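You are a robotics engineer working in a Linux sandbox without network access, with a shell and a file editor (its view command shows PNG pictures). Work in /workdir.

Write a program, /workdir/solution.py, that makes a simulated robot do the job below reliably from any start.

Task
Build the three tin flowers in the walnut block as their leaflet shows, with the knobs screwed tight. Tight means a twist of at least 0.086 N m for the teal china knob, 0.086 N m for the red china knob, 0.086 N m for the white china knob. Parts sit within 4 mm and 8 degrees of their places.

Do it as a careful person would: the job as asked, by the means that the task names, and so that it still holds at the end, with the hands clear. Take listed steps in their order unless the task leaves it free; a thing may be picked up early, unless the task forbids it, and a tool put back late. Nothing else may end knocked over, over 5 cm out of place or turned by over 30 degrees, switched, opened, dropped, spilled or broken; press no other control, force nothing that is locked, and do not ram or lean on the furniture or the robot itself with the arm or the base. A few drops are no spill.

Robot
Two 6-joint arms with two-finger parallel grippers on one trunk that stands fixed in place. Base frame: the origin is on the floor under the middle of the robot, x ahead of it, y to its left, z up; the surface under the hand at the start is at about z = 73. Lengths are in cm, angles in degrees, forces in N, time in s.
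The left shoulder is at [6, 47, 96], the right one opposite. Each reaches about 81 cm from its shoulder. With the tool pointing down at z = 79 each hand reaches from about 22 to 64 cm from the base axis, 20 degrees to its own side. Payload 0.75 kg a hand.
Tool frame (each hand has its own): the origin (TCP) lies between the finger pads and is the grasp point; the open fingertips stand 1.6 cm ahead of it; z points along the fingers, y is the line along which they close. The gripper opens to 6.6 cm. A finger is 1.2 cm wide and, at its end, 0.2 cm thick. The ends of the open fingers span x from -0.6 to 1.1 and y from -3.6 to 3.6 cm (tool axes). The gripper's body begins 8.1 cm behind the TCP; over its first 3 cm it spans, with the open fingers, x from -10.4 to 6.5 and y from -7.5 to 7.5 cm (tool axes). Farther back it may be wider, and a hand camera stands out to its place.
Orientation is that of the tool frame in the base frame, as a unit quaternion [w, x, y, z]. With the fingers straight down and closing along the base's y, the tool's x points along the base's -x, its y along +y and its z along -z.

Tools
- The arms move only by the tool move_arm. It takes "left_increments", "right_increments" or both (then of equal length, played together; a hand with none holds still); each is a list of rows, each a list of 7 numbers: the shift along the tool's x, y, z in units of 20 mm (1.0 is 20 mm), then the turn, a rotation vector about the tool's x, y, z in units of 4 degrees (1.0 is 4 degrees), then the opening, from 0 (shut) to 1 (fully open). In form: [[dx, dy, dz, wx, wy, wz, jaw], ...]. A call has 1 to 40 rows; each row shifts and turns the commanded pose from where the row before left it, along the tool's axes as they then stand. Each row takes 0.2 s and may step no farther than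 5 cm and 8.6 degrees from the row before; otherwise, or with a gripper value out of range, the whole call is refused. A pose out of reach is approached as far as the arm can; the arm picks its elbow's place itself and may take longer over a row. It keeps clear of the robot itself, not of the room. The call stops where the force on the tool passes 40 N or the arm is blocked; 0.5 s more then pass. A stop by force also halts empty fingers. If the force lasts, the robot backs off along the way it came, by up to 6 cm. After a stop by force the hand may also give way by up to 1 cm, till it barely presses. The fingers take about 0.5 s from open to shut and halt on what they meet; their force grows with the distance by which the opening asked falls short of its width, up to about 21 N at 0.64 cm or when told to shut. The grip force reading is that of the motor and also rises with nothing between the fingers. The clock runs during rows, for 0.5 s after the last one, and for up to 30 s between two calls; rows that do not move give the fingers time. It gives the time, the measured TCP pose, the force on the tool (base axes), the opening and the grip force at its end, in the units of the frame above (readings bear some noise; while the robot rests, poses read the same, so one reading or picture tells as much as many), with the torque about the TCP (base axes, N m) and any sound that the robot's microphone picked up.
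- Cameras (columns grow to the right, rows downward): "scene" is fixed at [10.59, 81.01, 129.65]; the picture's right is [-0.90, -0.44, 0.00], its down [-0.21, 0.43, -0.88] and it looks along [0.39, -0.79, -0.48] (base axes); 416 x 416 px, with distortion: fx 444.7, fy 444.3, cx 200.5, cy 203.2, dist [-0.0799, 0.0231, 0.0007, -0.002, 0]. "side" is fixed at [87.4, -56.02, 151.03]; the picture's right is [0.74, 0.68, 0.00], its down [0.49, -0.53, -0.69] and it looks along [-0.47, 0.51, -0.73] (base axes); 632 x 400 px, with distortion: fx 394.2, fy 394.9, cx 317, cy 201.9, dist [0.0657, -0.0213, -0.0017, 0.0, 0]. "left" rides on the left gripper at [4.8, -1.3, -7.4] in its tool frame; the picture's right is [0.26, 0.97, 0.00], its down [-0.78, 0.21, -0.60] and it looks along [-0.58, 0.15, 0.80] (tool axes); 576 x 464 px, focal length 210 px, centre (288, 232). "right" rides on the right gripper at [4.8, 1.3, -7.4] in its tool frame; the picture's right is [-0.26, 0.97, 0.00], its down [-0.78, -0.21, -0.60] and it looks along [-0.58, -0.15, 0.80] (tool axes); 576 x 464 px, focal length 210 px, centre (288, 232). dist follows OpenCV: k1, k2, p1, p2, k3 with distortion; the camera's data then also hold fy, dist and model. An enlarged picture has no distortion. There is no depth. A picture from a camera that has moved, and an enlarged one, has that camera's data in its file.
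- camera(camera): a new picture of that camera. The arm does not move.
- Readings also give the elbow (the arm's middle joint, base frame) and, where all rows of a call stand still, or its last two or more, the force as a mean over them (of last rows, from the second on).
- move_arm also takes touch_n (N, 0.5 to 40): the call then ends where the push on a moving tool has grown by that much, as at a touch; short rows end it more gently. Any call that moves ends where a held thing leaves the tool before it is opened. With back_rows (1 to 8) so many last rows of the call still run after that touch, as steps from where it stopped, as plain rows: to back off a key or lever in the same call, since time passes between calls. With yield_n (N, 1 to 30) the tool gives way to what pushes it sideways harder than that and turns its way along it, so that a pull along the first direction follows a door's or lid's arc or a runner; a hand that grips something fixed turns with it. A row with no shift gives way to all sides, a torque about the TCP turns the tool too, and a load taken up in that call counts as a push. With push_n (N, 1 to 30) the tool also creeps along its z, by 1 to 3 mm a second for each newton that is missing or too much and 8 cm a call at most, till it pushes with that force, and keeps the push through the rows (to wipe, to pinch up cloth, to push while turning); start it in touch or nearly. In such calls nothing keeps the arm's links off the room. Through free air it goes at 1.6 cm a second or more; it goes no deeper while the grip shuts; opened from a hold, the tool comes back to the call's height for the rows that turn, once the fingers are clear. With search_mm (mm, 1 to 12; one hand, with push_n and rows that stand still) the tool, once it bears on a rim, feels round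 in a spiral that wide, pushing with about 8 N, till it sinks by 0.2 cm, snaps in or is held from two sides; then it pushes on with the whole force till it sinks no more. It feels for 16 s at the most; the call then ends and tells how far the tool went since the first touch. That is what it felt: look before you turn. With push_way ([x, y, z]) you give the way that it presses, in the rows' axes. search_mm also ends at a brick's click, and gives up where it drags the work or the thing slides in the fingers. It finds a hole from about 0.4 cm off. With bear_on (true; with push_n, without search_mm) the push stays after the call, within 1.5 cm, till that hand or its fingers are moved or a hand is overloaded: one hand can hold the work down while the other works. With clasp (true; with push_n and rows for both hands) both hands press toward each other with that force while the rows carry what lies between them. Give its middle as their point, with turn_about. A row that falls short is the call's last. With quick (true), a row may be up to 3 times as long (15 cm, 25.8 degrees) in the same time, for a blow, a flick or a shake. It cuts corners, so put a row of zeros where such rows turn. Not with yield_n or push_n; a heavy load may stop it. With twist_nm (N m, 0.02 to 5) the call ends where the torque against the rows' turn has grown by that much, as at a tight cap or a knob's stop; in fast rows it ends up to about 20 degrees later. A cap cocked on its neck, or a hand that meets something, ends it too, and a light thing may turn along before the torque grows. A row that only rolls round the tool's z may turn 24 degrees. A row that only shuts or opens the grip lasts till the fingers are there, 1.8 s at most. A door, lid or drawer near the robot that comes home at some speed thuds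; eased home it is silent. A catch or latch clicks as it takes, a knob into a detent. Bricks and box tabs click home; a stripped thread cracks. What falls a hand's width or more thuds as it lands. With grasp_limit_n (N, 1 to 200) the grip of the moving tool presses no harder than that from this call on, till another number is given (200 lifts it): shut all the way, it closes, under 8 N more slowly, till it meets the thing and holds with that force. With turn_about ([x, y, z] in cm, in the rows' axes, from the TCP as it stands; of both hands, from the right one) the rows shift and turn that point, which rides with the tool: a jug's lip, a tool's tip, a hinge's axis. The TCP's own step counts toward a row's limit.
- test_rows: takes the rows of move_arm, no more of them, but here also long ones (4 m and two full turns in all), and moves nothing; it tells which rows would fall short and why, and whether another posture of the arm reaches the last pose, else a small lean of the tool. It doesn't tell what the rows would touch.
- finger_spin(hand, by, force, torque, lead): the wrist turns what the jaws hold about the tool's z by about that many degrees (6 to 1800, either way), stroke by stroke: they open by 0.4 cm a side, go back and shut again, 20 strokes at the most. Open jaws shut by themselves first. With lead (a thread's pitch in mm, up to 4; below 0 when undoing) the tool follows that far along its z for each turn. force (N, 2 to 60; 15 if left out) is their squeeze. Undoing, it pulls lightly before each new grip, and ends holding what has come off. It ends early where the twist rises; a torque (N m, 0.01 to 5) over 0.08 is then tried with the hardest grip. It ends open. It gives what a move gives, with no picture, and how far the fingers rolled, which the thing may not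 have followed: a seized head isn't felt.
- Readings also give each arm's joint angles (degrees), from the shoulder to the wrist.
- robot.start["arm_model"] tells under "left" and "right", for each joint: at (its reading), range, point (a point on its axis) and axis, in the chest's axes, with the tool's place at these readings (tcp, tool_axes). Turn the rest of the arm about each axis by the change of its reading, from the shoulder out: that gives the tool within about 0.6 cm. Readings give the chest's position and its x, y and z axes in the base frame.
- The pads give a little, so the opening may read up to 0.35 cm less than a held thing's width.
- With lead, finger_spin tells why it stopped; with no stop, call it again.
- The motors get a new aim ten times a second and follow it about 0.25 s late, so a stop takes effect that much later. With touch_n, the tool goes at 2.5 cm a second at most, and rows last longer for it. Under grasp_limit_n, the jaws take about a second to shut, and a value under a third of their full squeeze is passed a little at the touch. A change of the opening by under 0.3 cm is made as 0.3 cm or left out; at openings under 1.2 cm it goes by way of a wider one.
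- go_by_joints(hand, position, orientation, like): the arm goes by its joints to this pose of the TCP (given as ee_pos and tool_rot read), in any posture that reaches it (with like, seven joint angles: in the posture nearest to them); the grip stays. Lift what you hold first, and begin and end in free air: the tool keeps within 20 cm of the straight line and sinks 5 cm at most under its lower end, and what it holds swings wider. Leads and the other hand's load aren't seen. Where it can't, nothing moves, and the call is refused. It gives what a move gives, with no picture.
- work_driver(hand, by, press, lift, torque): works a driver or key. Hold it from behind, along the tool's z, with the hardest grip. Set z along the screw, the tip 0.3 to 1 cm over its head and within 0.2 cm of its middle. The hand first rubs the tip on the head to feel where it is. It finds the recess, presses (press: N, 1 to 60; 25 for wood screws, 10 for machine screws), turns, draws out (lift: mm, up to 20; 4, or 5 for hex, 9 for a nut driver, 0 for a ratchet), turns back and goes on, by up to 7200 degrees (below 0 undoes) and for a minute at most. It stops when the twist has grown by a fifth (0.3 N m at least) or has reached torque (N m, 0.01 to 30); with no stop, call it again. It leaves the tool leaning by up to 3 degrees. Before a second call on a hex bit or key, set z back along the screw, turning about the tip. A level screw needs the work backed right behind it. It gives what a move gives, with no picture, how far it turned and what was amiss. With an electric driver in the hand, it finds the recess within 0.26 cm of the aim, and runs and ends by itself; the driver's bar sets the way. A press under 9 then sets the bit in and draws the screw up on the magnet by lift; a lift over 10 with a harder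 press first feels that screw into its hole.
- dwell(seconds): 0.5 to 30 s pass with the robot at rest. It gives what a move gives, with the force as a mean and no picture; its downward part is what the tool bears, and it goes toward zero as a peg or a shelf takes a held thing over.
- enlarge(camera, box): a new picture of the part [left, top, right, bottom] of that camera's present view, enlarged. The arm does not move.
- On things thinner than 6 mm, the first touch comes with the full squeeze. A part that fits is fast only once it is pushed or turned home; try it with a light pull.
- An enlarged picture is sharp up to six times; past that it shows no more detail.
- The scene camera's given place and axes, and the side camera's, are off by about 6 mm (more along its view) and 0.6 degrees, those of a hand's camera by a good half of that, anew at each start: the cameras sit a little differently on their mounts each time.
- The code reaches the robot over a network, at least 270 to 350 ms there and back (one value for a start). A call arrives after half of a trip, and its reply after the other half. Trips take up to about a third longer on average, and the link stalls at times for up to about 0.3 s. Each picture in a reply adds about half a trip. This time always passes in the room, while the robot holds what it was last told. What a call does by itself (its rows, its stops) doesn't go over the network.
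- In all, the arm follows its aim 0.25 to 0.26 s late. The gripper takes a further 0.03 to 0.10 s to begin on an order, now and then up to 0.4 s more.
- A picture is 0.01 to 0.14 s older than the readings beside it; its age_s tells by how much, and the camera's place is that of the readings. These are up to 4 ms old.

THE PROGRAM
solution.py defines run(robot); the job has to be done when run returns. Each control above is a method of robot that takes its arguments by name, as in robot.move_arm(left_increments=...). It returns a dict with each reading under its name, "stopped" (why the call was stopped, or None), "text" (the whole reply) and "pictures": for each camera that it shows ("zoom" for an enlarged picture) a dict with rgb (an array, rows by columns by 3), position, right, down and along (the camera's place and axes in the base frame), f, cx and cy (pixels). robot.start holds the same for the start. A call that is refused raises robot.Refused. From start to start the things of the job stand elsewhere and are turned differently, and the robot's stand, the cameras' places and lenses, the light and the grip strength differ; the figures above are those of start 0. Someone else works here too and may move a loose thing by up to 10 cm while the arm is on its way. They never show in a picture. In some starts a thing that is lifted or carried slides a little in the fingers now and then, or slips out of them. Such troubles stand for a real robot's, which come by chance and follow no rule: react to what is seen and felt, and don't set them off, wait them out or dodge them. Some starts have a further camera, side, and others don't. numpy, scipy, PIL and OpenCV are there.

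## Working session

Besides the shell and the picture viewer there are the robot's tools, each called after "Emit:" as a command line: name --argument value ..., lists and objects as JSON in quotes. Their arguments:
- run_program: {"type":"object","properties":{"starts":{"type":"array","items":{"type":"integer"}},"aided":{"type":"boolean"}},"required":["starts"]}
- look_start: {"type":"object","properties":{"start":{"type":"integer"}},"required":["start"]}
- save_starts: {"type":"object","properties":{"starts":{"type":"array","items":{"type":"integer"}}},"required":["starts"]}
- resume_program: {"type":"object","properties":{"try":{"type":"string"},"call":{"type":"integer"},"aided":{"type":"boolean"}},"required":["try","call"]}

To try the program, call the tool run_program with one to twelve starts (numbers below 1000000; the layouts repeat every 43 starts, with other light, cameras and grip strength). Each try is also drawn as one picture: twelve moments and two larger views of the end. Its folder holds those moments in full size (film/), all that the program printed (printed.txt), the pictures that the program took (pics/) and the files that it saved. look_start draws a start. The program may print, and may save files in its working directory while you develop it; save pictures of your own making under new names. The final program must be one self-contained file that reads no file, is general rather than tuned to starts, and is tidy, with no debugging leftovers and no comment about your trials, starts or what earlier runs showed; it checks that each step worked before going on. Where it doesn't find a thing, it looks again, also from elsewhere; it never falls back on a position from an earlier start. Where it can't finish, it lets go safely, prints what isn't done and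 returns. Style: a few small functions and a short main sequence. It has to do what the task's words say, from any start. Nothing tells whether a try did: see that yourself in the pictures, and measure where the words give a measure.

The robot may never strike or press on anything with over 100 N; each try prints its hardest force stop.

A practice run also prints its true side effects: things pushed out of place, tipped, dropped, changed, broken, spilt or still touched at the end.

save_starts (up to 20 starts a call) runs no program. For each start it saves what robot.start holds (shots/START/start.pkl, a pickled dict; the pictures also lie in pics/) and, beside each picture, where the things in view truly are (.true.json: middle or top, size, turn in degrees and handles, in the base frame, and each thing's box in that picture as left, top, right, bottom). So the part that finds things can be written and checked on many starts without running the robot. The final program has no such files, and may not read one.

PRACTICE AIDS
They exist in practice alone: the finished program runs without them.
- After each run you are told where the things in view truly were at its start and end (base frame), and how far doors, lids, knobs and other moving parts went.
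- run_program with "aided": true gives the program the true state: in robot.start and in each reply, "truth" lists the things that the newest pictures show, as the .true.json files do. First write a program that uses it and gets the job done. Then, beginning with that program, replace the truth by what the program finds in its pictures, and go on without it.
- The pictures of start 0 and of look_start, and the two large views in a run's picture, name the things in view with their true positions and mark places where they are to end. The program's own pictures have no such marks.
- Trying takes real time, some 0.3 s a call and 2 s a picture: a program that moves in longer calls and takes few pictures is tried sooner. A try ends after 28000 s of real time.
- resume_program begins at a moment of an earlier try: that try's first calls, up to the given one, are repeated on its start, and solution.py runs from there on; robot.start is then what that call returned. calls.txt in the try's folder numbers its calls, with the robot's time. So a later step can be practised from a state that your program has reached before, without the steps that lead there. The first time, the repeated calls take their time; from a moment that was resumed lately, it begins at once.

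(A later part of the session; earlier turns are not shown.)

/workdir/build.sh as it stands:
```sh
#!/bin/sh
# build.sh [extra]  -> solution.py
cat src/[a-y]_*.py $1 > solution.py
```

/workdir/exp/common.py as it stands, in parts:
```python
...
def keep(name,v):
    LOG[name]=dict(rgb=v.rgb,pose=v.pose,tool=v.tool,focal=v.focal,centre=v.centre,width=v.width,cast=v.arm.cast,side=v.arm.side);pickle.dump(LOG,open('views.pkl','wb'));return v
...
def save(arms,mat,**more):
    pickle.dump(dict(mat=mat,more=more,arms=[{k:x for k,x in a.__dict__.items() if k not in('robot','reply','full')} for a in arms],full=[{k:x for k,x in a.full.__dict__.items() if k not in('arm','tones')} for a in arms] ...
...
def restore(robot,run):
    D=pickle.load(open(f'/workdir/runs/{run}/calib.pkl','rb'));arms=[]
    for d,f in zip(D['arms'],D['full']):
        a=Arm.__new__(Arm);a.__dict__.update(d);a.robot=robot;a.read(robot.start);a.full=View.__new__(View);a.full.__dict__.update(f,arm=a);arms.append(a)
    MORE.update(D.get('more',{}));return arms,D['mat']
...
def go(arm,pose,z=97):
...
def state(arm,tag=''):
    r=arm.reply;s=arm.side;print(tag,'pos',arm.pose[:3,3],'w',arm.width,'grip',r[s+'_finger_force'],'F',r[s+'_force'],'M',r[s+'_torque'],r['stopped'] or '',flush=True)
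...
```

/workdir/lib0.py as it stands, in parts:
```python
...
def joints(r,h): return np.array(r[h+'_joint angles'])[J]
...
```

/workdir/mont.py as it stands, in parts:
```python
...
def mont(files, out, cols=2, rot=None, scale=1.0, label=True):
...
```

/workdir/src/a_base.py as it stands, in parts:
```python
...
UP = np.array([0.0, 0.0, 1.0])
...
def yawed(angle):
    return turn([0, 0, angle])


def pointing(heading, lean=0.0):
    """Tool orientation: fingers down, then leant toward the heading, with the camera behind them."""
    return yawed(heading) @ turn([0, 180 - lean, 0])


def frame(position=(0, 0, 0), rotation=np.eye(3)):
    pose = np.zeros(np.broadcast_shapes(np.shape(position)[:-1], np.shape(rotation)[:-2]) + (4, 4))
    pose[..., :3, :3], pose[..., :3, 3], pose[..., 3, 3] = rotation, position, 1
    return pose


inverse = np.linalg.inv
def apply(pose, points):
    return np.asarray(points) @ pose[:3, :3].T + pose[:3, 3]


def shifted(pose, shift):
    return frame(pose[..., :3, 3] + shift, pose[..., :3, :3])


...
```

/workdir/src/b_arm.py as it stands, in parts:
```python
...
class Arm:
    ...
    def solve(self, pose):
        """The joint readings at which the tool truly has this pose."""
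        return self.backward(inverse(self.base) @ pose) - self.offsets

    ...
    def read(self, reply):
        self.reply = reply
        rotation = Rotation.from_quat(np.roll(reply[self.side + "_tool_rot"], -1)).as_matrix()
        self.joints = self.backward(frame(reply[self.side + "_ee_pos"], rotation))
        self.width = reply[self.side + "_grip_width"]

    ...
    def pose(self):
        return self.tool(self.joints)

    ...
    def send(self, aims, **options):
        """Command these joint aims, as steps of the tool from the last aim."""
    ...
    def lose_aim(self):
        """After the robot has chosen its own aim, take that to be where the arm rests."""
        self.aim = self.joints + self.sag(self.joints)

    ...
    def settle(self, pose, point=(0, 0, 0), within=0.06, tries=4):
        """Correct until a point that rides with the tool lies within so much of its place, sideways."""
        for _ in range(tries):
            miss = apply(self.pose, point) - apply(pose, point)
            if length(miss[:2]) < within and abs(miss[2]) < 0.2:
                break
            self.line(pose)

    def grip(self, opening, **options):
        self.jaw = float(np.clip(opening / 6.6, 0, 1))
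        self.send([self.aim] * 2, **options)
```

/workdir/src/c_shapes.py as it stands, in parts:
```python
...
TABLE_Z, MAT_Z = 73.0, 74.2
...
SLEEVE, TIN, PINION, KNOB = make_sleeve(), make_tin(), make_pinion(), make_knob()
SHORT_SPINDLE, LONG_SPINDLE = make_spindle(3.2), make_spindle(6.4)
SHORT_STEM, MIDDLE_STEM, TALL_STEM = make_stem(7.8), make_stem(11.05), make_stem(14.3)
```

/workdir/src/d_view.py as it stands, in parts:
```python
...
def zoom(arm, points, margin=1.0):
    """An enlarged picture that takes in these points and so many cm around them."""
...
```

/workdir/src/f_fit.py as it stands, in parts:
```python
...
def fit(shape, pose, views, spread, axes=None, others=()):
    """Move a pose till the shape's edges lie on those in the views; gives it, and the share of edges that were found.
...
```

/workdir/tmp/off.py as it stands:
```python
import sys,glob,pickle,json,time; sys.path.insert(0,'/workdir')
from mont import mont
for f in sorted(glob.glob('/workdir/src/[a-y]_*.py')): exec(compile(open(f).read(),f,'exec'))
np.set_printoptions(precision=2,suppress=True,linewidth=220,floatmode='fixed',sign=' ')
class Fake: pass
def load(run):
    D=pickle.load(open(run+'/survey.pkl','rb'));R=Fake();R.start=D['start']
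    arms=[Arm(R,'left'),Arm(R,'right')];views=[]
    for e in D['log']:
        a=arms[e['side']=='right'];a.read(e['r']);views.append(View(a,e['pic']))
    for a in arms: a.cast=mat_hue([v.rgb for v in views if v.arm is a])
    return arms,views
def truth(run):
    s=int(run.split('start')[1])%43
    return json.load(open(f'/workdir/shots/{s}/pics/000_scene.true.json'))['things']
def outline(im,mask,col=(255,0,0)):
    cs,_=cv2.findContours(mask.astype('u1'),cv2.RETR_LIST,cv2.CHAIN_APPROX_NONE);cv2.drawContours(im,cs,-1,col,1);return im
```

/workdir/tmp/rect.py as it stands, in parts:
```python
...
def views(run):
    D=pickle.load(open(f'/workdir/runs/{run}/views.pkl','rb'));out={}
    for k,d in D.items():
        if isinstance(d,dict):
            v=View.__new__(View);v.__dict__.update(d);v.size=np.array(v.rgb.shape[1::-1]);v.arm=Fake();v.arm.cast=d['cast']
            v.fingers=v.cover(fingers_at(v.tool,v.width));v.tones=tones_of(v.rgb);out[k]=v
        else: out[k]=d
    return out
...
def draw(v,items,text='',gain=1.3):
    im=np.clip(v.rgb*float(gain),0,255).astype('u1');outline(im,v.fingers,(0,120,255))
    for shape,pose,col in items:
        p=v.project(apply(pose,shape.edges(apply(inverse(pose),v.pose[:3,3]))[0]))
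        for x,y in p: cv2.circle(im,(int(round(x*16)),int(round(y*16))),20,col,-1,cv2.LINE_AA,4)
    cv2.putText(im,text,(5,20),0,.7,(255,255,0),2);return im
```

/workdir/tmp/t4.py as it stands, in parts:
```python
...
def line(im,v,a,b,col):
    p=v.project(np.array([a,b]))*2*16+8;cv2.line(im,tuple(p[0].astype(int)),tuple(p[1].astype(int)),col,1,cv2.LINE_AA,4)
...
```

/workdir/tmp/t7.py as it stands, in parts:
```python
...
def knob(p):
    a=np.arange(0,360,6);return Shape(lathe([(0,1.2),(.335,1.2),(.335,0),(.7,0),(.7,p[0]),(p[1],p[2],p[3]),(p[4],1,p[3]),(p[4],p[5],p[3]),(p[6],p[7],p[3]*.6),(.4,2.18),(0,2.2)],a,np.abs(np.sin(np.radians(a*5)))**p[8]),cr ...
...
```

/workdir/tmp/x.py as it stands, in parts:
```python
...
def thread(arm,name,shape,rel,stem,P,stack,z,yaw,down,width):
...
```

Emit:
resume_program --try "015_start3" --call 173

```text
start 3: the program crashed; ended at 782 s after 246 calls; force stops 0; side effects: none; picture: runs/017_start3/film.png
truly, at the start (base frame, cm): walnut block middle [47.5, 0.0, 76.1], turned -90.0 degrees; middle stem middle [56.0, 31.0, 79.7], turned -90.0 degrees; leaf sleeve middle [43.0, 20.5, 75.3], turned 106.0 degrees; short green spindle middle [57.9, 36.3, 75.8], turned 104.0 degrees; copper tart tin middle [57.2, -20.4, 74.8], turned -151.0 degrees; dark pinion middle [35.9, -3.1, 74.8], turned -168.0 degrees; tall stem middle [56.0, 24.5, 81.3], turned -90.0 degrees; leaf sleeve middle [40.4, 33.7, 75.3], turned 157.0 degrees; long green spindle middle [33.3, 35.4, 77.4], turned -15.0 degrees; silver tart tin middle [56.7, -34.9, 74.8], turned -32.0 degrees; dark pinion middle [59.4, -11.1, 74.8], turned 89.0 degrees; short stem middle [56.0, 18.0, 78.1], turned -90.0 degrees; leaf sleeve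 middle [32.5, 11.6, 75.3], turned 33.0 degrees; brass tart tin middle [46.5, -36.5, 74.8], turned -95.0 degrees; dark pinion middle [38.5, -36.1, 74.8], turned 104.0 degrees; teal china knob middle [28.9, -10.9, 75.3], turned 10.0 degrees
truly, at the end (base frame, cm): walnut block middle [33.9, 0.1, 76.1], turned -87.0 degrees; middle stem middle [33.5, 7.3, 81.3], turned -87.0 degrees; leaf sleeve middle [33.9, 0.1, 80.1], turned 73.0 degrees; short green spindle middle [33.5, 7.3, 82.8], turned 67.0 degrees; copper tart tin middle [33.5, 7.3, 85.0], turned -117.0 degrees; dark pinion middle [34.3, -7.1, 82.0], turned -155.0 degrees; tall stem middle [33.9, 0.1, 82.9], turned -87.0 degrees; leaf sleeve middle [33.5, 7.3, 80.1], turned 119.0 degrees; long green spindle middle [33.9, 0.1, 84.4], turned -52.0 degrees; silver tart tin middle [33.9, 0.1, 88.2], turned -1.0 degrees; dark pinion middle [33.5, 7.3, 85.2], turned 115.0 degrees; short stem middle [34.3, -7.1, 79.7], turned -87.0 degrees; leaf sleeve middle [34.3, -7.1, 80.1], turned -56.0 degrees; brass tart tin middle [34.2, -7.1, 81.8], turned -56.0 degrees; dark pinion middle [38.5, -36.1, 74.8], turned 104.0 degrees; teal china knob middle [39.9, -28.0, 75.3], turned 13.0 degrees
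.8, 4.7, 0.2] 5.48
  done 0.81 [0.03 0.02 0.06] [-0.25 -0.03 -0.09]
pinion_short fit [ 33.03 -24.01  74.2 ] -158.71736015088698 0.7800933090304373
at pos [ 33.01 -23.97  76.25] w 2.96 grip 0.0 F [-0.3, 0.4, -3.1] M [0.03, -0.08, 0.13] 
 miss [-0.07  0.01 -0.18]
shut pos [ 33.13 -23.91  76.39] w 1.48 grip 32.7 F [1.4, 0.9, 0.4] M [-0.21, 0.22, -0.07] 
pinion_short held 0.8713348043067569 [-0.22 -0.1   0.08] [ 0.02 -0.08  0.67]
pinion_short held 0.84 [-0.   -0.03 -0.01] [-0.08  0.03 -0.12] tip 0.7 [ 0.01 -0.   -0.  ]
  above [0.02 0.03 0.47] in [ 0.09 -0.01 -0.72] [-3.7, -6.9, -3.2]
  home 2.2999999999999994 [ 0.09  0.04 -2.09] [-7.0, -9.0, -2.2] 1.48
  done 0.86 [ 0.08 -0.04  0.08] [ 0.38 -0.15  0.36]
pinion_middle fit [ 59.37 -11.08  74.2 ] 97.44303747808338 0.8454447141747625
at pos [ 59.09 -11.28  76.42] w 2.96 grip 0.1 F [-2.8, -1.5, -0.3] M [-0.02, -0.03, 0.03] 
 miss [ 0.04 -0.01  0.05]
shut pos [ 59.11 -11.26  76.47] w 1.44 grip 33.0 F [-2.2, -0.6, 0.3] M [-0.04, -0.11, 0.05] 
pinion_middle held 0.8461480868703397 [0.02 0.05 0.05] [0.05 0.51 1.46]
pinion_middle held 0.82 [-0.04  0.01 -0.01] [0.03 0.01 0.2 ] tip 0.71 [ 0.03  0.   -0.  ]
  above [-0.03  0.04  0.51] in [-0.03  0.05 -0.78] [-4.2, -9.7, -3.1]
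  home 2.350000000000002 [-0.07  0.04 -2.21] [-0.4, -2.2, 1.2] 1.44
  done 0.82 [0.01 0.05 0.04] [0.05 0.27 0.48]
Traceback (most recent call last):
  File "solution.py", line 685, in run
    rel=grab(R,PINION,P,1,hd,lean,3,'pinion_'+n);d=heading_of((R.pose@rel)[:3,0])-hd+87+(60 if n=='middle' else 50);S[n]=thread(R,'pinion_'+n,PINION,rel,stems[n],S[n],K[n],Z[n]+.2,round(d/30)*30,9,2.3)
  File "solution.py", line 650, in grab
    arm.jaw=width/6.6;go(arm,shifted(g,UP*4))
                      ~~^^^^^^^^^^^^^^^^^^^^^
  File "solution.py", line 643, in go
    top=pull(shifted(pose,UP*max(0,z-pose[2,3])));q=arm.solve(top);assert min(arm.slack(q),arm.slack(arm.solve(pose)))>-3,(q,pose)
                                                                          ^^^^^^^^^^^^^^^^^^^^^^^^^^^^^^^^^^^^^^^^^^^^^^^
AssertionError: (array([ 15.73, -12.55, 123.93,   6.87,  48.64, -15.43]), array([[ -0.83,  -0.47,   0.3 ,  38.34],
       [ -0.44,   0.88,   0.16, -36.08],
       [ -0.34,   0.  ,  -0.94,  80.42],
       [  0.  ,   0.  ,   0.  ,   1.  ]]))
```

```bash
cd /workdir && grep -v -E '^(at|shut| miss)' runs/017_start3/printed.txt | cut -c1-170 | head -70; tail -1 runs/017_start3/calls.txt
```

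```text
sleeve_short fit [33.13 22.08 74.2 ] 32.99850409432179 0.8000797732766203
sleeve_short held 0.8365047613157471 [-0.02 -0.02  0.03] [ 0.08  0.23 -0.03]
sleeve_short held 0.83 [0.01 0.02 0.02] [-0.12  0.03  0.45] tip 0.77 [ 0.03 -0.05 -0.  ]
  above [ 0.02 -0.    0.38] in [-0.08  0.12 -0.78] [-0.5, 1.5, -1.0]
  home 1.5 [ 0.01  0.1  -1.47] [0.3, -0.8, -0.7] 1.48
  done 0.77 [-0.01 -0.    0.02] [ 0.   -0.32  0.42]
sleeve_middle fit [40.39 33.78 74.2 ] -22.909041874538396 0.7973899894905802
sleeve_middle held 0.8256006578005756 [0.06 0.09 0.03] [ 0.02 -0.03  0.04]
sleeve_middle held 0.83 [-0.04  0.01 -0.01] [-0.07  0.04  0.11] tip 0.73 [-0.01  0.01 -0.  ]
  above [ 0.05 -0.    0.53] in [-0.08 -0.07 -0.75] [4.3, -5.2, 0.1]
  home 5 [-0.1   0.06 -4.98] [-1.7, 2.8, -2.0] 1.48
  done 0.79 [-0.   -0.02 -0.03] [0.11 0.02 0.76]
sleeve_tall fit [42.99 20.62 74.2 ] -74.32103002041963 0.804220355411026
sleeve_tall held 0.8239845951183756 [0.1  0.07 0.1 ] [-0.25  0.26  0.16]
sleeve_tall held 0.81 [-0.03 -0.   -0.03] [ 0.04 -0.55 -0.01] tip 0.78 [ 0.01  0.06 -0.  ]
  above [ 0.02 -0.03  0.48] in [-0.06  0.04 -0.86] [1.6, -1.2, -0.4]
  home 8 [ 0.01 -0.09 -7.88] [4.0, -4.5, 0.2] 1.48
  done 0.77 [0.01 0.01 0.  ] [-0.03  0.18  0.22]
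spindle_middle fit [57.89 36.4  74.21] 0.10744279657276434 0.7698418542904082
spindle_middle held 0.8550551981363264 [-0.02  0.    0.1 ] [-1.03  0.29  1.59]
spindle_middle held 0.86 [-0.02  0.    0.02] [-0.14  0.09  0.22] tip 0.79 [-0.04  0.01 -0.  ]
  above [-0.02  0.    0.52] in [ 0.03  0.13 -0.75] [1.2, 0.7, -1.1]
  home 5.75 [ 0.06 -0.16 -5.58] [1.8, -1.6, 0.1] 1.76
  done 0.76 [-0.04 -0.03  0.17] [-0.23  0.35 -1.34]
spindle_tall fit [33.25 35.51 74.21] -0.10564969423051043 0.8175467544291447
spindle_tall held 0.867553310034028 [-0.05 -0.03  0.08] [-1.42  0.12  2.58]
spindle_tall held 0.86 [-0.02 -0.01 -0.01] [ 0.   -0.08  0.12] tip 0.81 [-0.06 -0.02 -0.  ]
  above [-0.06  0.06  0.5 ] in [ 0.02  0.06 -0.71] [-2.4, 3.3, -2.7]
  home 9 [ 0.12 -0.11 -8.79] [0.7, 1.2, -1.8] 1.68
  done 0.74 [-0.05  0.    0.2 ] [ 0.01  0.38 -0.51]
tin_short fit [ 46.48 -36.48  74.2 ] -95.38386134963083 0.8761982128644014
tin_short held 0.8667231949650447 [-0.12 -0.07 -0.01] [ 0.32  0.41 -0.24]
tin_short held 0.81 [0.02 0.1  0.03] [ 0.    0.04 -0.18] tip 0.67 [ 0.02 -0.07 -0.  ]
  above [ 0.05 -0.03  0.51] in [-0.03 -0.09 -0.83] [-7.2, -8.2, -2.8]
  home 2.4999999999999996 [-0.05  0.01 -2.37] [-2.2, -2.1, 0.3] 5.48
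  done 0.83 [-0.02 -0.05  0.02] [-0.   -0.38  0.36]
tin_middle fit [ 57.19 -20.39  74.2 ] -150.7475791570227 0.8521394154199283
tin_middle held 0.8211475776299062 [ 0.02 -0.1   0.01] [-0.11  0.05  0.01]
tin_middle held 0.83 [-0.01  0.01  0.01] [-0.07  0.06 -0.07] tip 0.76 [ 0.07 -0.12 -0.  ]
  above [0.01 0.05 0.53] in [-0.09  0.01 -0.79] [-4.9, -7.5, -3.3]
  home 2.550000000000001 [ 0.05  0.08 -2.39] [1.4, 1.3, 0.5] 5.48
  done 0.8 [ 0.   -0.01  0.04] [ 0.29 -0.02 -0.01]
tin_tall fit [ 56.71 -34.9   74.2 ] -31.917553905884386 0.8411412957251883
tin_tall held 0.8004486577769375 [0.02 0.01 0.01] [ 0.35 -0.35  0.08]
tin_tall held 0.76 [0.03 0.02 0.  ] [0.02 0.07 0.12] tip 0.69 [ 0.05 -0.19 -0.  ]
  above [ 0.03 -0.04  0.53] in [-0.02  0.01 -0.66] [-0.8, -1.6, -2.2]
  home 2.6 [ 0.06  0.04 -2.46] [2.8, 4.7, 0.2] 5.48
  done 0.81 [0.03 0.02 0.06] [-0.25 -0.03 -0.09]
pinion_short fit [ 33.03 -24.01  74.2 ] -158.71736015088698 0.7800933090304373
pinion_short held 0.8713348043067569 [-0.22 -0.1   0.08] [ 0.02 -0.08  0.67]
pinion_short held 0.84 [-0.   -0.03 -0.01] [-0.08  0.03 -0.12] tip 0.7 [ 0.01 -0.   -0.  ]
  above [0.02 0.03 0.47] in [ 0.09 -0.01 -0.72] [-3.7, -6.9, -3.2]
  home 2.2999999999999994 [ 0.09  0.04 -2.09] [-7.0, -9.0, -2.2] 1.48
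  done 0.86 [ 0.08 -0.04  0.08] [ 0.38 -0.15  0.36]
pinion_middle fit [ 59.37 -11.08  74.2 ] 97.44303747808338 0.8454447141747625
pinion_middle held 0.8461480868703397 [0.02 0.05 0.05] [0.05 0.51 1.46]
pinion_middle held 0.82 [-0.04  0.01 -0.01] [0.03 0.01 0.2 ] tip 0.71 [ 0.03  0.   -0.  ]
  above [-0.03  0.04  0.51] in [-0.03  0.05 -0.78] [-4.2, -9.7, -3.1]
  home 2.350000000000002 [-0.07  0.04 -2.21] [-0.4, -2.2, 1.2] 1.44
  done 0.82 [0.01 0.05 0.04] [0.05 0.27 0.48]
Traceback (most recent call last):
  File "solution.py", line 685, in run
    rel=grab(R,PINION,P,1,hd,lean,3,'pinion_'+n);d=heading_of((R.pose@rel)[:3,0])-hd+87+(60 if n=='middle' else 50);S[n]=thread(R,'pinion_'+n,PINION,rel,stems[n],S[n],K[n
  File "solution.py", line 650, in grab
    arm.jaw=width/6.6;go(arm,shifted(g,UP*4))
                      ~~^^^^^^^^^^^^^^^^^^^^^
419 781.4 s move_arm
```

```bash
cd /workdir/tmp && rm -f a.png && cat > t9.py <<'E'
from rect import *
V=views('017_start3');ims=[]
SH=dict(sleeve=SLEEVE,tin=TIN,pinion=PINION);ST=dict(short=SHORT_STEM,middle=MIDDLE_STEM,tall=TALL_STEM)
for k,v in V.items():
    if k.endswith('_stand'):
        a,b,_=k.split('_');s=SH.get(a) or (LONG_SPINDLE if b=='tall' else SHORT_SPINDLE)
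        ims.append(draw(v,[(s,v.fits[0],(255,0,0)),(ST[b],v.fits[1],(0,0,255))],k,1.3))
ims+=[draw(V[k],[],k) for k in('tin_tall_done','pinion_middle_done')]
mont(ims,'a.png',4,scale=.7)
E
python3 t9.py && echo ok
```

```text
ok
```

View /workdir/tmp/a.png

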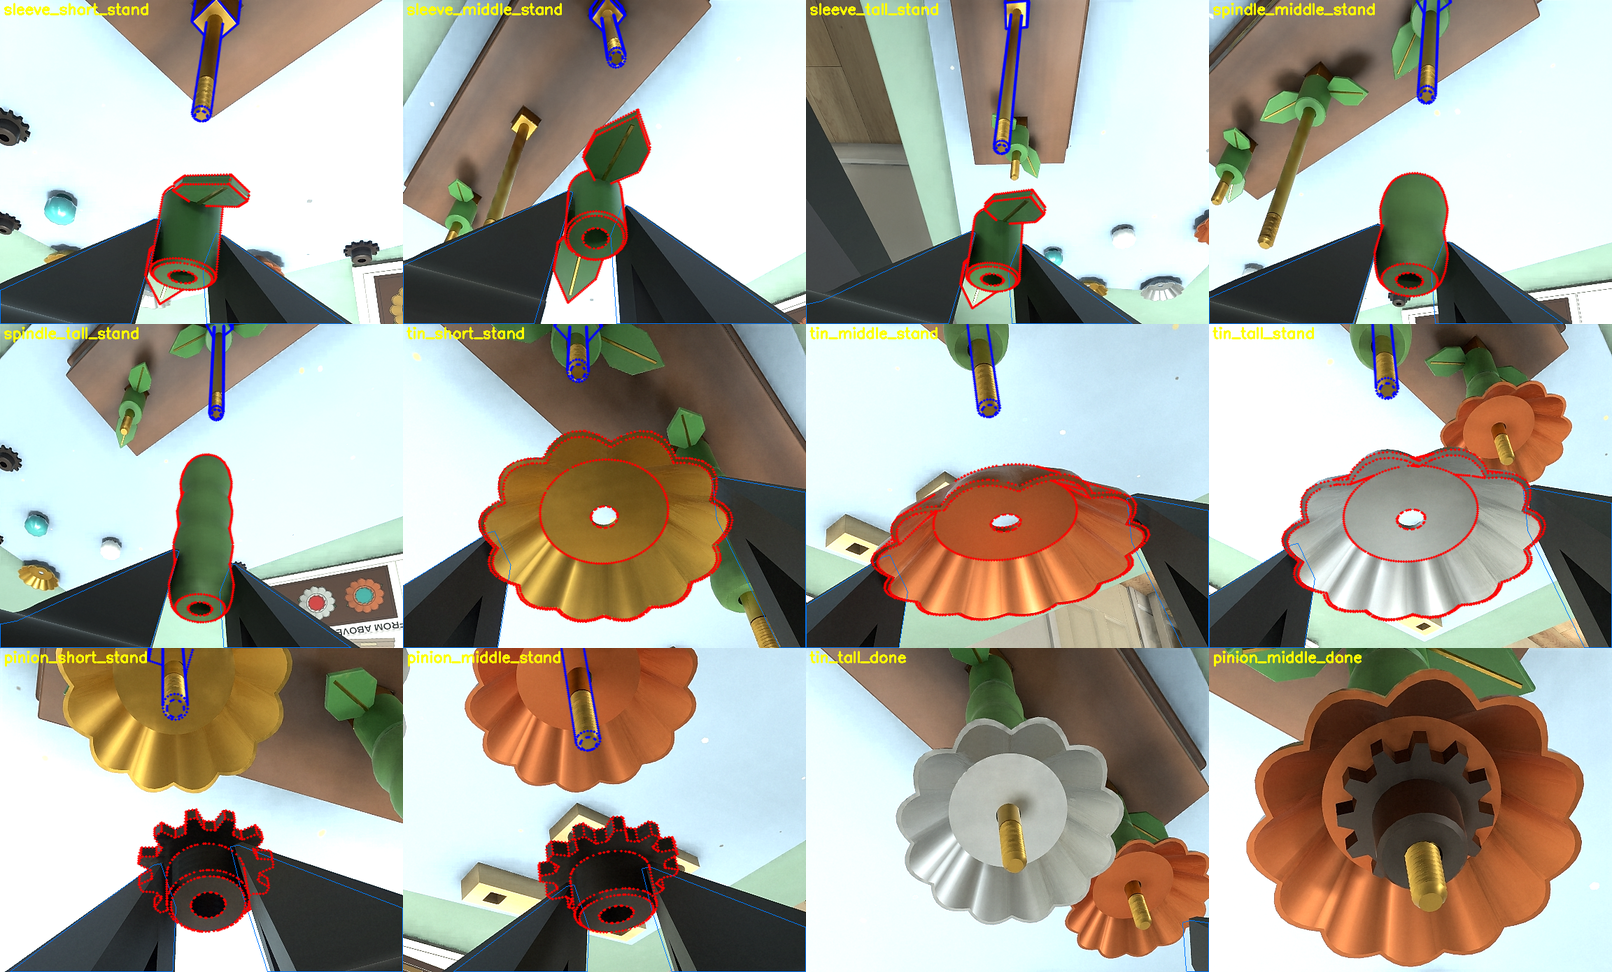

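```bash
cd /workdir
cat > exp/knob.py <<'E'
def run(robot):
    arms,mat=restore(robot,'015_start3');L,R=arms;B=MORE['B'];P=B@frame([7.2,0,1.6]);stem=SHORT_STEM
    for a in arms: a.lose_aim()
    arm=R;K=frame([39.9,-28,MAT_Z],yawed(13))@frame([-.27,0,0]*np.array(0));Rr=pointing(40)
    arm.jaw=4/6.6;g=frame(K[:3,3]+UP*2.3,Rr);go(arm,shifted(g,UP*4))
    v=zoom(arm,apply(K,KNOB.skin),.8);K,q=fit(KNOB,K,[v],[.3,.3,.02,.5,.5,12]);g=frame(K[:3,3]+UP*2.3,Rr);arm.line(shifted(g,UP*1.5));arm.line(g);arm.settle(g,[0,0,1]);arm.grip(0);rel=inverse(arm.pose)@K;print(q,rel[:3,3])
    g=frame(apply(P,[0,0,7.8])+UP*2.3,Rr);go(arm,shifted(g,UP*3.5-Rr[:,0]*3.5))
    v=keep('stand',zoom(arm,np.r_[apply(arm.pose@rel,KNOB.skin),apply(P,[[0,0,7.8],[0,0,6]])],.8))
    Q,q=fit(KNOB,arm.pose@rel,[v],[.1,.05,.05,1,1.5,3],arm.pose@frame([0,0,1]));rel=inverse(arm.pose)@Q;foot=rel[:3,3]
    P,q2=fit(stem,P,[v],[.05,.05,.01,1,1,1],shifted(P,UP),[(KNOB,Q),(PINION,P@frame([0,0,5.6])),(TIN,P@frame([0,0,5.4]))]);print(q,q2,foot)
    tip=apply(P,[0,0,7.8]);g=frame(tip-Rr@foot,Rr);arm.line(shifted(g,UP*1.5));arm.line(shifted(g,UP*.5));arm.settle(shifted(g,UP*.5),foot)
    def show(t): state(arm,t);print('   foot',apply(arm.pose,foot)-tip,'roll',arm.joints[5],flush=True)
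    show('above');arm.line(shifted(g,UP*-.7),step=.3,free=False);show('in');arm.line(shifted(g,UP*-1.0),step=.3,free=False);show('in2');keep('in',zoom(arm,[tip],2.5))
    for i in range(4):
        arm.call(robot.finger_spin,hand='right',by=1800 if i else 360,force=15,torque=.11,lead=1);print({k:x for k,x in arm.reply.items() if k not in('pictures','text') and not k.startswith(('left','right','chest'))});print([l for l in arm.reply['text'].split('\n') if not l.startswith(('left','right','chest'))]);show('spin');keep(f'spin{i}',zoom(arm,[tip],2.5))
    arm.lose_aim();arm.jaw=4/6.6;arm.line(shifted(arm.pose,UP*6));keep('end',zoom(arm,[tip],3.5))
E
cat exp/common.py exp/knob.py > tmp/x.py; ./build.sh tmp/x.py
```

```text
(no output)
```

Emit:
resume_program --try "017_start3" --call 419

```text
start 3: the program ran to its end; ended at 927 s after 30 calls; force stops 0; side effects: none; picture: runs/018_start3/film.png
truly, at the start (base frame, cm): walnut block middle [47.5, 0.0, 76.1], turned -90.0 degrees; middle stem middle [56.0, 31.0, 79.7], turned -90.0 degrees; leaf sleeve middle [43.0, 20.5, 75.3], turned 106.0 degrees; short green spindle middle [57.9, 36.3, 75.8], turned 104.0 degrees; copper tart tin middle [57.2, -20.4, 74.8], turned -151.0 degrees; dark pinion middle [35.9, -3.1, 74.8], turned -168.0 degrees; tall stem middle [56.0, 24.5, 81.3], turned -90.0 degrees; leaf sleeve middle [40.4, 33.7, 75.3], turned 157.0 degrees; long green spindle middle [33.3, 35.4, 77.4], turned -15.0 degrees; silver tart tin middle [56.7, -34.9, 74.8], turned -32.0 degrees; dark pinion middle [59.4, -11.1, 74.8], turned 89.0 degrees; short stem middle [56.0, 18.0, 78.1], turned -90.0 degrees; leaf sleeve middle [32.5, 11.6, 75.3], turned 33.0 degrees; brass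 tart tin middle [46.5, -36.5, 74.8], turned -95.0 degrees; dark pinion middle [38.5, -36.1, 74.8], turned 104.0 degrees; teal china knob middle [28.9, -10.9, 75.3], turned 10.0 degrees
truly, at the end (base frame, cm): walnut block middle [34.4, 0.1, 76.1], turned -84.0 degrees; middle stem middle [33.7, 7.2, 81.3], turned -84.0 degrees; leaf sleeve middle [34.5, 0.0, 80.1], turned 75.0 degrees; short green spindle middle [33.8, 7.2, 82.8], turned 69.0 degrees; copper tart tin middle [33.7, 7.2, 85.0], turned -114.0 degrees; dark pinion middle [35.2, -7.1, 82.0], turned -151.0 degrees; tall stem middle [34.5, 0.0, 82.9], turned -84.0 degrees; leaf sleeve middle [33.7, 7.2, 80.1], turned 121.0 degrees; long green spindle middle [34.5, 0.1, 84.4], turned -57.0 degrees; silver tart tin middle [34.5, 0.1, 88.2], turned -4.0 degrees; dark pinion middle [33.7, 7.3, 85.2], turned 117.0 degrees; short stem middle [35.2, -7.1, 79.7], turned -84.0 degrees; leaf sleeve middle [35.2, -7.1, 80.1], turned -55.0 degrees; brass tart tin middle [35.1, -7.1, 81.8], turned -52.0 degrees; dark pinion middle [38.5, -36.1, 74.8], turned 104.0 degrees; teal china knob middle [35.2, -7.1, 83.7], turned -175.0 degrees
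0.825569972039693 [0.25 0.04 2.32]
0.7898306626400357 0.813112120684536 [0.24 0.06 2.33]
above pos [34.52 -6.94 86.39] w 2.48 grip 33.4 F [-5.4, -8.7, -3.5] M [0.25, -0.29, 0.03] 
   foot [-0.01  0.01  0.47] roll 14.039147225826392
in pos [34.54 -6.87 85.24] w 2.48 grip 32.9 F [0.0, 0.9, -0.6] M [-0.09, -0.04, 0.04] 
   foot [ 0.02  0.08 -0.69] roll 14.014266286865913
in2 pos [34.5  -6.93 84.95] w 2.48 grip 32.8 F [-6.1, -8.1, -2.7] M [0.11, -0.2, 0.01] 
   foot [-0.02  0.03 -0.98] roll 13.87443045026266
{'stopped': 'the arm has no room for the strokes', 't': 862.1, 'fingers rolled': 199.0, 'strokes': 6}
['t: 862.1', 'fingers rolled: 199.0', 'strokes: 6', 'stopped: the arm has no room for the strokes']
spin pos [35.01 -7.4  84.69] w 2.52 grip 12.8 F [0.1, 4.6, 1.2] M [-0.05, -0.06, -0.01] the arm has no room for the strokes
   foot [ 0.85 -0.14 -1.23] roll 175.38417412154658
{'stopped': 'the grip shut on nothing', 't': 917.6, 'fingers rolled': 4.0, 'strokes': 1}
['t: 917.6', 'fingers rolled: 4.0', 'strokes: 1', 'stopped: the grip shut on nothing']
spin pos [35.1  -7.   83.24] w 2.88 grip 13.7 F [0.3, 0.8, 1.3] M [0.15, 0.06, 0.08] the grip shut on nothing
   foot [ 0.81  0.35 -2.68] roll 141.82990080645982
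{'stopped': 'the jaws are shut, and hold nothing', 't': 920.4, 'fingers rolled': 0.0, 'strokes': 0}
['t: 920.4', 'fingers rolled: 0.0', 'strokes: 0', 'stopped: the jaws are shut, and hold nothing']
spin pos [35.03 -6.99 83.26] w 2.8 grip 17.1 F [-2.9, -2.6, 0.3] M [0.17, 0.1, 0.01] the jaws are shut, and hold nothing
   foot [ 0.74  0.35 -2.66] roll 141.8106801844019
{'stopped': 'the jaws are shut, and hold nothing', 't': 923.3, 'fingers rolled': 0.0, 'strokes': 0}
['t: 923.3', 'fingers rolled: 0.0', 'strokes: 0', 'stopped: the jaws are shut, and hold nothing']
spin pos [35.01 -6.98 83.28] w 2.76 grip 17.1 F [1.0, 3.0, 1.4] M [0.01, 0.23, 0.01] the jaws are shut, and hold nothing
   foot [ 0.71  0.36 -2.64] roll 141.81439427065828
```

```bash
cd /workdir
cat > exp/knob.py <<'E'
def run(robot):
    arms,mat=restore(robot,'015_start3');L,R=arms;B=MORE['B'];P=B@frame([7.2,0,1.6]);stem=SHORT_STEM
    for a in arms: a.lose_aim()
    arm=R;K=frame([39.9,-28,MAT_Z],yawed(13));Rr=pointing(60)
    arm.jaw=4/6.6;g=frame(K[:3,3]+UP*2.3,Rr);go(arm,shifted(g,UP*4))
    v=zoom(arm,apply(K,KNOB.skin),.8);K,q=fit(KNOB,K,[v],[.3,.3,.02,.5,.5,12]);g=frame(K[:3,3]+UP*2.3,Rr)
    def err(t): print(t,arm.pose[:3,3]-g[:3,3],arm.joints-arm.solve(g))
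    arm.line(shifted(g,UP*1.5));err('a');arm.line(g);err('b')
    for i in range(3): arm.settle(g,[0,0,1],tries=1);err('c')
    arm.grip(0);err('shut');rel=inverse(arm.pose)@K;print(q,rel[:3,3]);Rr=pointing(120)
    g=frame(apply(P,[0,0,7.8])+UP*2.3,Rr);go(arm,shifted(g,UP*3.5-Rr[:,0]*2.5))
    v=keep('stand',zoom(arm,np.r_[apply(arm.pose@rel,KNOB.skin),apply(P,[[0,0,7.8],[0,0,6]])],.8))
    Q,q=fit(KNOB,arm.pose@rel,[v],[.1,.05,.05,1,1.5,3],arm.pose@frame([0,0,1]));rel=inverse(arm.pose)@Q;foot=rel[:3,3]
    P,q2=fit(stem,P,[v],[.05,.05,.01,1,1,1],shifted(P,UP),[(KNOB,Q),(PINION,P@frame([0,0,5.6])),(TIN,P@frame([0,0,5.4]))]);print(q,q2,foot)
    tip=apply(P,[0,0,7.8]);g=frame(tip-Rr@foot,Rr);arm.line(shifted(g,UP*1.5));arm.line(shifted(g,UP*.5));arm.settle(shifted(g,UP*.5),foot)
    def show(t): state(arm,t);print('   foot',apply(arm.pose,foot)-tip,'lag',arm.aim[5]-arm.joints[5],flush=True)
    show('above');arm.line(shifted(g,UP*-.7),step=.3,free=False);show('in');arm.line(shifted(g,UP*-1.25),step=.3,free=False);show('in2')
    arm.grip(3.3);keep('in',zoom(arm,[tip],2.5));g=frame(tip+UP*1.3,Rr);arm.line(g);arm.settle(g);err('centred');save(arms,mat,B=B,P=P)
    a0=arm.aim.copy();roll=np.eye(6)[5]
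    for i in range(14):
        arm.grip(0);out=[]
        for k in(1,2,3):
            arm.send([a0+roll*(20*k-d) for d in(13,6,0,0)]);out.append((round(arm.aim[5]-arm.joints[5],2),arm.reply['right_torque'][2]))
        print(i,out,arm.width,arm.pose[:3,3]-g[:3,3],[l for l in arm.reply['text'].split('\n') if not l.startswith(('left','right','chest','t:'))],flush=True)
        if out[-1][0]>4: break
        arm.grip(3.3);arm.send([a0])
    arm.grip(3.3);keep('turned',zoom(arm,[tip],2.5));arm.line(shifted(arm.pose,UP*6));keep('end',zoom(arm,[tip],3.5))
E
cat exp/common.py exp/knob.py > tmp/x.py; ./build.sh tmp/x.py
```

```text
(no output)
```

Emit:
resume_program --try "017_start3" --call 419

```text
start 3: the program ran to its end; ended at 976 s after 110 calls; force stops 0; side effects: none; picture: runs/019_start3/film.png
truly, at the start (base frame, cm): walnut block middle [47.5, 0.0, 76.1], turned -90.0 degrees; middle stem middle [56.0, 31.0, 79.7], turned -90.0 degrees; leaf sleeve middle [43.0, 20.5, 75.3], turned 106.0 degrees; short green spindle middle [57.9, 36.3, 75.8], turned 104.0 degrees; copper tart tin middle [57.2, -20.4, 74.8], turned -151.0 degrees; dark pinion middle [35.9, -3.1, 74.8], turned -168.0 degrees; tall stem middle [56.0, 24.5, 81.3], turned -90.0 degrees; leaf sleeve middle [40.4, 33.7, 75.3], turned 157.0 degrees; long green spindle middle [33.3, 35.4, 77.4], turned -15.0 degrees; silver tart tin middle [56.7, -34.9, 74.8], turned -32.0 degrees; dark pinion middle [59.4, -11.1, 74.8], turned 89.0 degrees; short stem middle [56.0, 18.0, 78.1], turned -90.0 degrees; leaf sleeve middle [32.5, 11.6, 75.3], turned 33.0 degrees; brass tart tin middle [46.5, -36.5, 74.8], turned -95.0 degrees; dark pinion middle [38.5, -36.1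, 74.8], turned 104.0 degrees; teal china knob middle [28.9, -10.9, 75.3], turned 10.0 degrees
truly, at the end (base frame, cm): walnut block middle [33.9, 0.1, 76.1], turned -87.0 degrees; middle stem middle [33.5, 7.3, 81.3], turned -87.0 degrees; leaf sleeve middle [33.9, 0.1, 80.1], turned 73.0 degrees; short green spindle middle [33.5, 7.3, 82.8], turned 67.0 degrees; copper tart tin middle [33.5, 7.3, 85.0], turned -117.0 degrees; dark pinion middle [34.3, -7.1, 82.0], turned -161.0 degrees; tall stem middle [33.9, 0.1, 82.9], turned -87.0 degrees; leaf sleeve middle [33.5, 7.3, 80.1], turned 119.0 degrees; long green spindle middle [33.9, 0.1, 84.4], turned -52.0 degrees; silver tart tin middle [33.9, 0.1, 88.2], turned -1.0 degrees; dark pinion middle [33.5, 7.3, 85.2], turned 115.0 degrees; short stem middle [34.3, -7.1, 79.7], turned -88.0 degrees; leaf sleeve middle [34.3, -7.1, 80.1], turned -59.0 degrees; brass tart tin middle [34.3, -7.1, 81.8], turned -61.0 degrees; dark pinion middle [38.5, -36.1, 74.8], turned 104.0 degrees; teal china knob middle [34.3, -7.1, 83.7], turned -40.0 degrees
a [-0.07 -0.07  1.41] [-0.09 -2.01 -0.14  0.17  2.44 -0.31]
b [ 0.03 -0.01  0.08] [ 0.01 -0.07 -0.1  -0.12  0.23 -0.03]
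c [ 0.03 -0.01  0.08] [ 0.01 -0.07 -0.1  -0.12  0.23 -0.03]
c [ 0.03 -0.01  0.08] [ 0.01 -0.07 -0.1  -0.12  0.23 -0.03]
c [ 0.03 -0.01  0.08] [ 0.01 -0.07 -0.1  -0.12  0.23 -0.03]
shut [0.1  0.02 0.09] [-0.   -0.09 -0.09 -0.11  0.01  0.31]
0.8319226182675156 [0.07 0.08 2.39]
0.8555586782470254 0.8108248993515903 [0.1  0.   2.38]
above pos [34.21 -7.02 86.57] w 2.48 grip 32.7 F [-0.7, -0.2, -1.4] M [-0.17, 0.0, 0.02] 
   foot [-0.02 -0.05  0.6 ] lag -0.06433316203994366
in pos [34.2  -7.07 85.25] w 2.48 grip 32.9 F [-6.9, -9.6, -3.8] M [0.37, -0.14, 0.01] 
   foot [-0.04 -0.1  -0.73] lag 0.1035639358164957
in2 pos [34.31 -6.91 85.04] w 2.48 grip 32.9 F [2.2, 3.3, 1.4] M [-0.29, 0.14, 0.01] 
   foot [ 0.09  0.08 -0.94] lag -0.05265331083410274
centred [ 0.01 -0.07  0.  ] [ 0.   -0.06  0.1  -0.15  0.01  0.31]
0 [(np.float64(0.27), 0.04), (np.float64(-0.01), 0.01), (np.float64(0.13), -0.03)] 2.48 [0.06 0.06 0.06] []
1 [(np.float64(0.42), 0.04), (np.float64(0.24), 0.06), (np.float64(0.66), 0.04)] 2.48 [ 0.05 -0.01  0.13] []
2 [(np.float64(0.25), -0.03), (np.float64(0.02), -0.02), (np.float64(0.15), 0.03)] 2.48 [ 0.04 -0.02  0.1 ] []
3 [(np.float64(-0.05), -0.05), (np.float64(0.15), -0.02), (np.float64(0.14), 0.03)] 2.48 [0.11 0.03 0.16] []
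4 [(np.float64(0.05), -0.02), (np.float64(0.51), 0.01), (np.float64(0.43), 0.05)] 2.48 [0.08 0.07 0.14] []
5 [(np.float64(0.41), 0.07), (np.float64(0.54), 0.04), (np.float64(0.33), 0.04)] 2.48 [ 0.1  -0.03  0.14] []
6 [(np.float64(0.47), 0.06), (np.float64(0.43), 0.03), (np.float64(0.59), 0.05)] 2.48 [0.05 0.03 0.14] []
7 [(np.float64(0.55), 0.03), (np.float64(0.69), 0.1), (np.float64(0.4), -0.02)] 2.48 [0.04 0.06 0.15] []
8 [(np.float64(0.28), 0.05), (np.float64(0.56), 0.03), (np.float64(0.47), 0.06)] 2.48 [0.08 0.01 0.21] []
9 [(np.float64(0.39), 0.05), (np.float64(0.45), 0.06), (np.float64(0.69), 0.05)] 2.48 [0.05 0.03 0.17] []
10 [(np.float64(0.08), 0.02), (np.float64(0.42), 0.06), (np.float64(0.49), 0.04)] 2.48 [0.05 0.01 0.17] []
11 [(np.float64(0.32), 0.01), (np.float64(0.36), -0.03), (np.float64(0.3), 0.05)] 2.48 [0.09 0.07 0.2 ] []
12 [(np.float64(0.26), 0.03), (np.float64(0.74), 0.04), (np.float64(0.24), -0.03)] 2.48 [0.09 0.   0.22] []
13 [(np.float64(0.21), 0.0), (np.float64(0.41), 0.02), (np.float64(0.52), 0.07)] 2.48 [0.04 0.03 0.21] []
```

```bash
cd /workdir/tmp && python3 - <<'E'
from rect import *
V=views('017_start3');v=V['spindle_tall_stand']
p=np.array([110,548-325])/.7;d=v.pose[:3,:3]@np.r_[(p-v.centre)/v.focal,1];x=v.pose[:3,3]+d*(75.4-v.pose[2,3])/d[2];print(x)
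K,q=fit(KNOB,frame([*x[:2],MAT_Z]),[v,V['sleeve_tall_stand']],[.4,.4,.02,.5,.5,12]);print(K[:3,3],q)
s=open('../exp/knob.py').read()
s=s.replace("K=frame([39.9,-28,MAT_Z],yawed(13))","K=frame([%.2f,%.2f,MAT_Z],yawed(13))"%tuple(K[:2,3])).replace("out.append((round(arm.aim[5]-arm.joints[5],2),","out.append((float(round(arm.aim[5]-arm.joints[5],2)),").replace("arm.line(shifted(g,UP*-1.25),step=.3,free=False);show('in2')","arm.line(shifted(g,UP*-1.0),step=.3,free=False);show('in2')").replace("g=frame(tip+UP*1.3,Rr);","g=frame([*tip[:2],arm.pose[2,3]-.1],Rr);")
open('../exp/knob.py','w').write(s)
E
cd ..; cat exp/common.py exp/knob.py > tmp/x.py; ./build.sh tmp/x.py
```

```text
[ 46.94 -22.47  75.40]
[ 47.36 -22.80  74.20] 0.5085668192420822
```

Emit:
resume_program --try "017_start3" --call 419

```text
start 3: the program ran to its end; ended at 967 s after 106 calls; force stops 0; side effects: none; picture: runs/020_start3/film.png
truly, at the start (base frame, cm): walnut block middle [47.5, 0.0, 76.1], turned -90.0 degrees; middle stem middle [56.0, 31.0, 79.7], turned -90.0 degrees; leaf sleeve middle [43.0, 20.5, 75.3], turned 106.0 degrees; short green spindle middle [57.9, 36.3, 75.8], turned 104.0 degrees; copper tart tin middle [57.2, -20.4, 74.8], turned -151.0 degrees; dark pinion middle [35.9, -3.1, 74.8], turned -168.0 degrees; tall stem middle [56.0, 24.5, 81.3], turned -90.0 degrees; leaf sleeve middle [40.4, 33.7, 75.3], turned 157.0 degrees; long green spindle middle [33.3, 35.4, 77.4], turned -15.0 degrees; silver tart tin middle [56.7, -34.9, 74.8], turned -32.0 degrees; dark pinion middle [59.4, -11.1, 74.8], turned 89.0 degrees; short stem middle [56.0, 18.0, 78.1], turned -90.0 degrees; leaf sleeve middle [32.5, 11.6, 75.3], turned 33.0 degrees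; brass tart tin middle [46.5, -36.5, 74.8], turned -95.0 degrees; dark pinion middle [38.5, -36.1, 74.8], turned 104.0 degrees; teal china knob middle [28.9, -10.9, 75.3], turned 10.0 degrees
truly, at the end (base frame, cm): walnut block middle [33.9, 0.1, 76.1], turned -87.0 degrees; middle stem middle [33.5, 7.3, 81.3], turned -87.0 degrees; leaf sleeve middle [33.9, 0.1, 80.1], turned 73.0 degrees; short green spindle middle [33.5, 7.3, 82.8], turned 67.0 degrees; copper tart tin middle [33.5, 7.3, 85.0], turned -117.0 degrees; dark pinion middle [34.2, -7.1, 82.0], turned -160.0 degrees; tall stem middle [33.9, 0.2, 82.9], turned -87.0 degrees; leaf sleeve middle [33.4, 7.3, 80.1], turned 119.0 degrees; long green spindle middle [33.9, 0.1, 84.4], turned -52.0 degrees; silver tart tin middle [33.9, 0.2, 88.2], turned -1.0 degrees; dark pinion middle [33.5, 7.4, 85.2], turned 115.0 degrees; short stem middle [34.2, -7.0, 79.7], turned -88.0 degrees; leaf sleeve middle [34.2, -7.1, 80.1], turned -60.0 degrees; brass tart tin middle [34.2, -7.1, 81.8], turned -60.0 degrees; dark pinion middle [38.5, -36.1, 74.8], turned 104.0 degrees; teal china knob middle [39.9, -28.0, 75.3], turned 13.0 degrees
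a [-0.03  0.05  1.6 ] [ 0.11 -1.95  0.07 -0.12  1.7   0.07]
b [0.13 0.07 0.14] [ 0.02 -0.02 -0.28 -0.09  0.12 -0.22]
c [0.   0.05 0.  ] [ 0.03 -0.06  0.1   0.06 -0.23 -0.06]
c [0.   0.05 0.  ] [ 0.03 -0.06  0.1   0.06 -0.23 -0.06]
c [0.   0.05 0.  ] [ 0.03 -0.06  0.1   0.06 -0.23 -0.06]
shut [0.05 0.   0.02] [ 0.05 -0.05  0.07 -0.23 -0.2   0.04]
0.8889844693801114 [0.03 0.05 2.32]
0.8187731139168478 0.8230717337550706 [ 0.06 -0.    2.31]
above pos [34.2  -7.02 86.34] w 2.48 grip 32.9 F [0.1, -0.6, -2.4] M [0.17, -0.25, 0.01] 
   foot [-0.05  0.    0.44] lag 0.002622168539872405
in pos [34.23 -7.03 85.52] w 2.48 grip 32.8 F [-5.9, -7.4, -2.0] M [0.34, -0.11, -0.01] 
   foot [-0.01 -0.   -0.39] lag 0.11427843603344456
in2 pos [34.28 -6.9  85.5 ] w 2.48 grip 32.9 F [-2.2, -4.4, 3.3] M [-0.06, 0.27, -0.03] 
   foot [ 0.04  0.13 -0.41] lag 0.1825161986799344
centred [ 0.02 -0.03  0.13] [-0.08 -0.08 -0.13  0.09  0.29 -0.26]
0 [(-0.18, 0.1), (0.4, 0.01), (0.23, 0.03)] 2.48 [0.05 0.01 0.15] []
1 [(0.06, 0.01), (0.16, 0.02), (0.55, 0.07)] 2.48 [0.06 0.01 0.14] []
2 [(0.33, 0.07), (0.66, 0.08), (0.3, 0.06)] 2.48 [0.15 0.02 0.23] []
3 [(0.09, 0.0), (0.37, 0.0), (0.22, 0.01)] 2.48 [ 0.2  -0.01  0.24] []
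4 [(0.04, 0.1), (0.23, 0.0), (0.24, 0.11)] 2.48 [ 0.18 -0.    0.23] []
5 [(0.44, 0.02), (0.55, 0.09), (0.26, 0.07)] 2.48 [ 0.17 -0.04  0.22] []
6 [(0.45, 0.13), (0.36, 0.06), (0.34, 0.09)] 2.48 [ 0.17 -0.    0.26] []
7 [(0.17, 0.05), (0.42, 0.13), (0.23, 0.11)] 2.48 [0.13 0.01 0.25] []
8 [(0.45, 0.11), (0.68, 0.08), (0.67, 0.07)] 2.48 [ 0.14 -0.02  0.26] []
9 [(0.47, 0.12), (0.61, 0.09), (0.67, 0.12)] 2.48 [ 0.14 -0.02  0.25] []
10 [(0.64, 0.13), (0.54, 0.11), (0.1, 0.06)] 2.48 [0.14 0.01 0.29] []
11 [(-0.14, 0.03), (0.05, 0.05), (-0.12, 0.03)] 2.48 [ 0.21 -0.03  0.32] []
12 [(0.37, 0.1), (-0.12, -0.01), (0.1, 0.0)] 2.48 [0.15 0.03 0.28] []
13 [(0.34, 0.03), (0.24, 0.11), (0.22, 0.09)] 2.48 [ 0.11 -0.01  0.31] []
```

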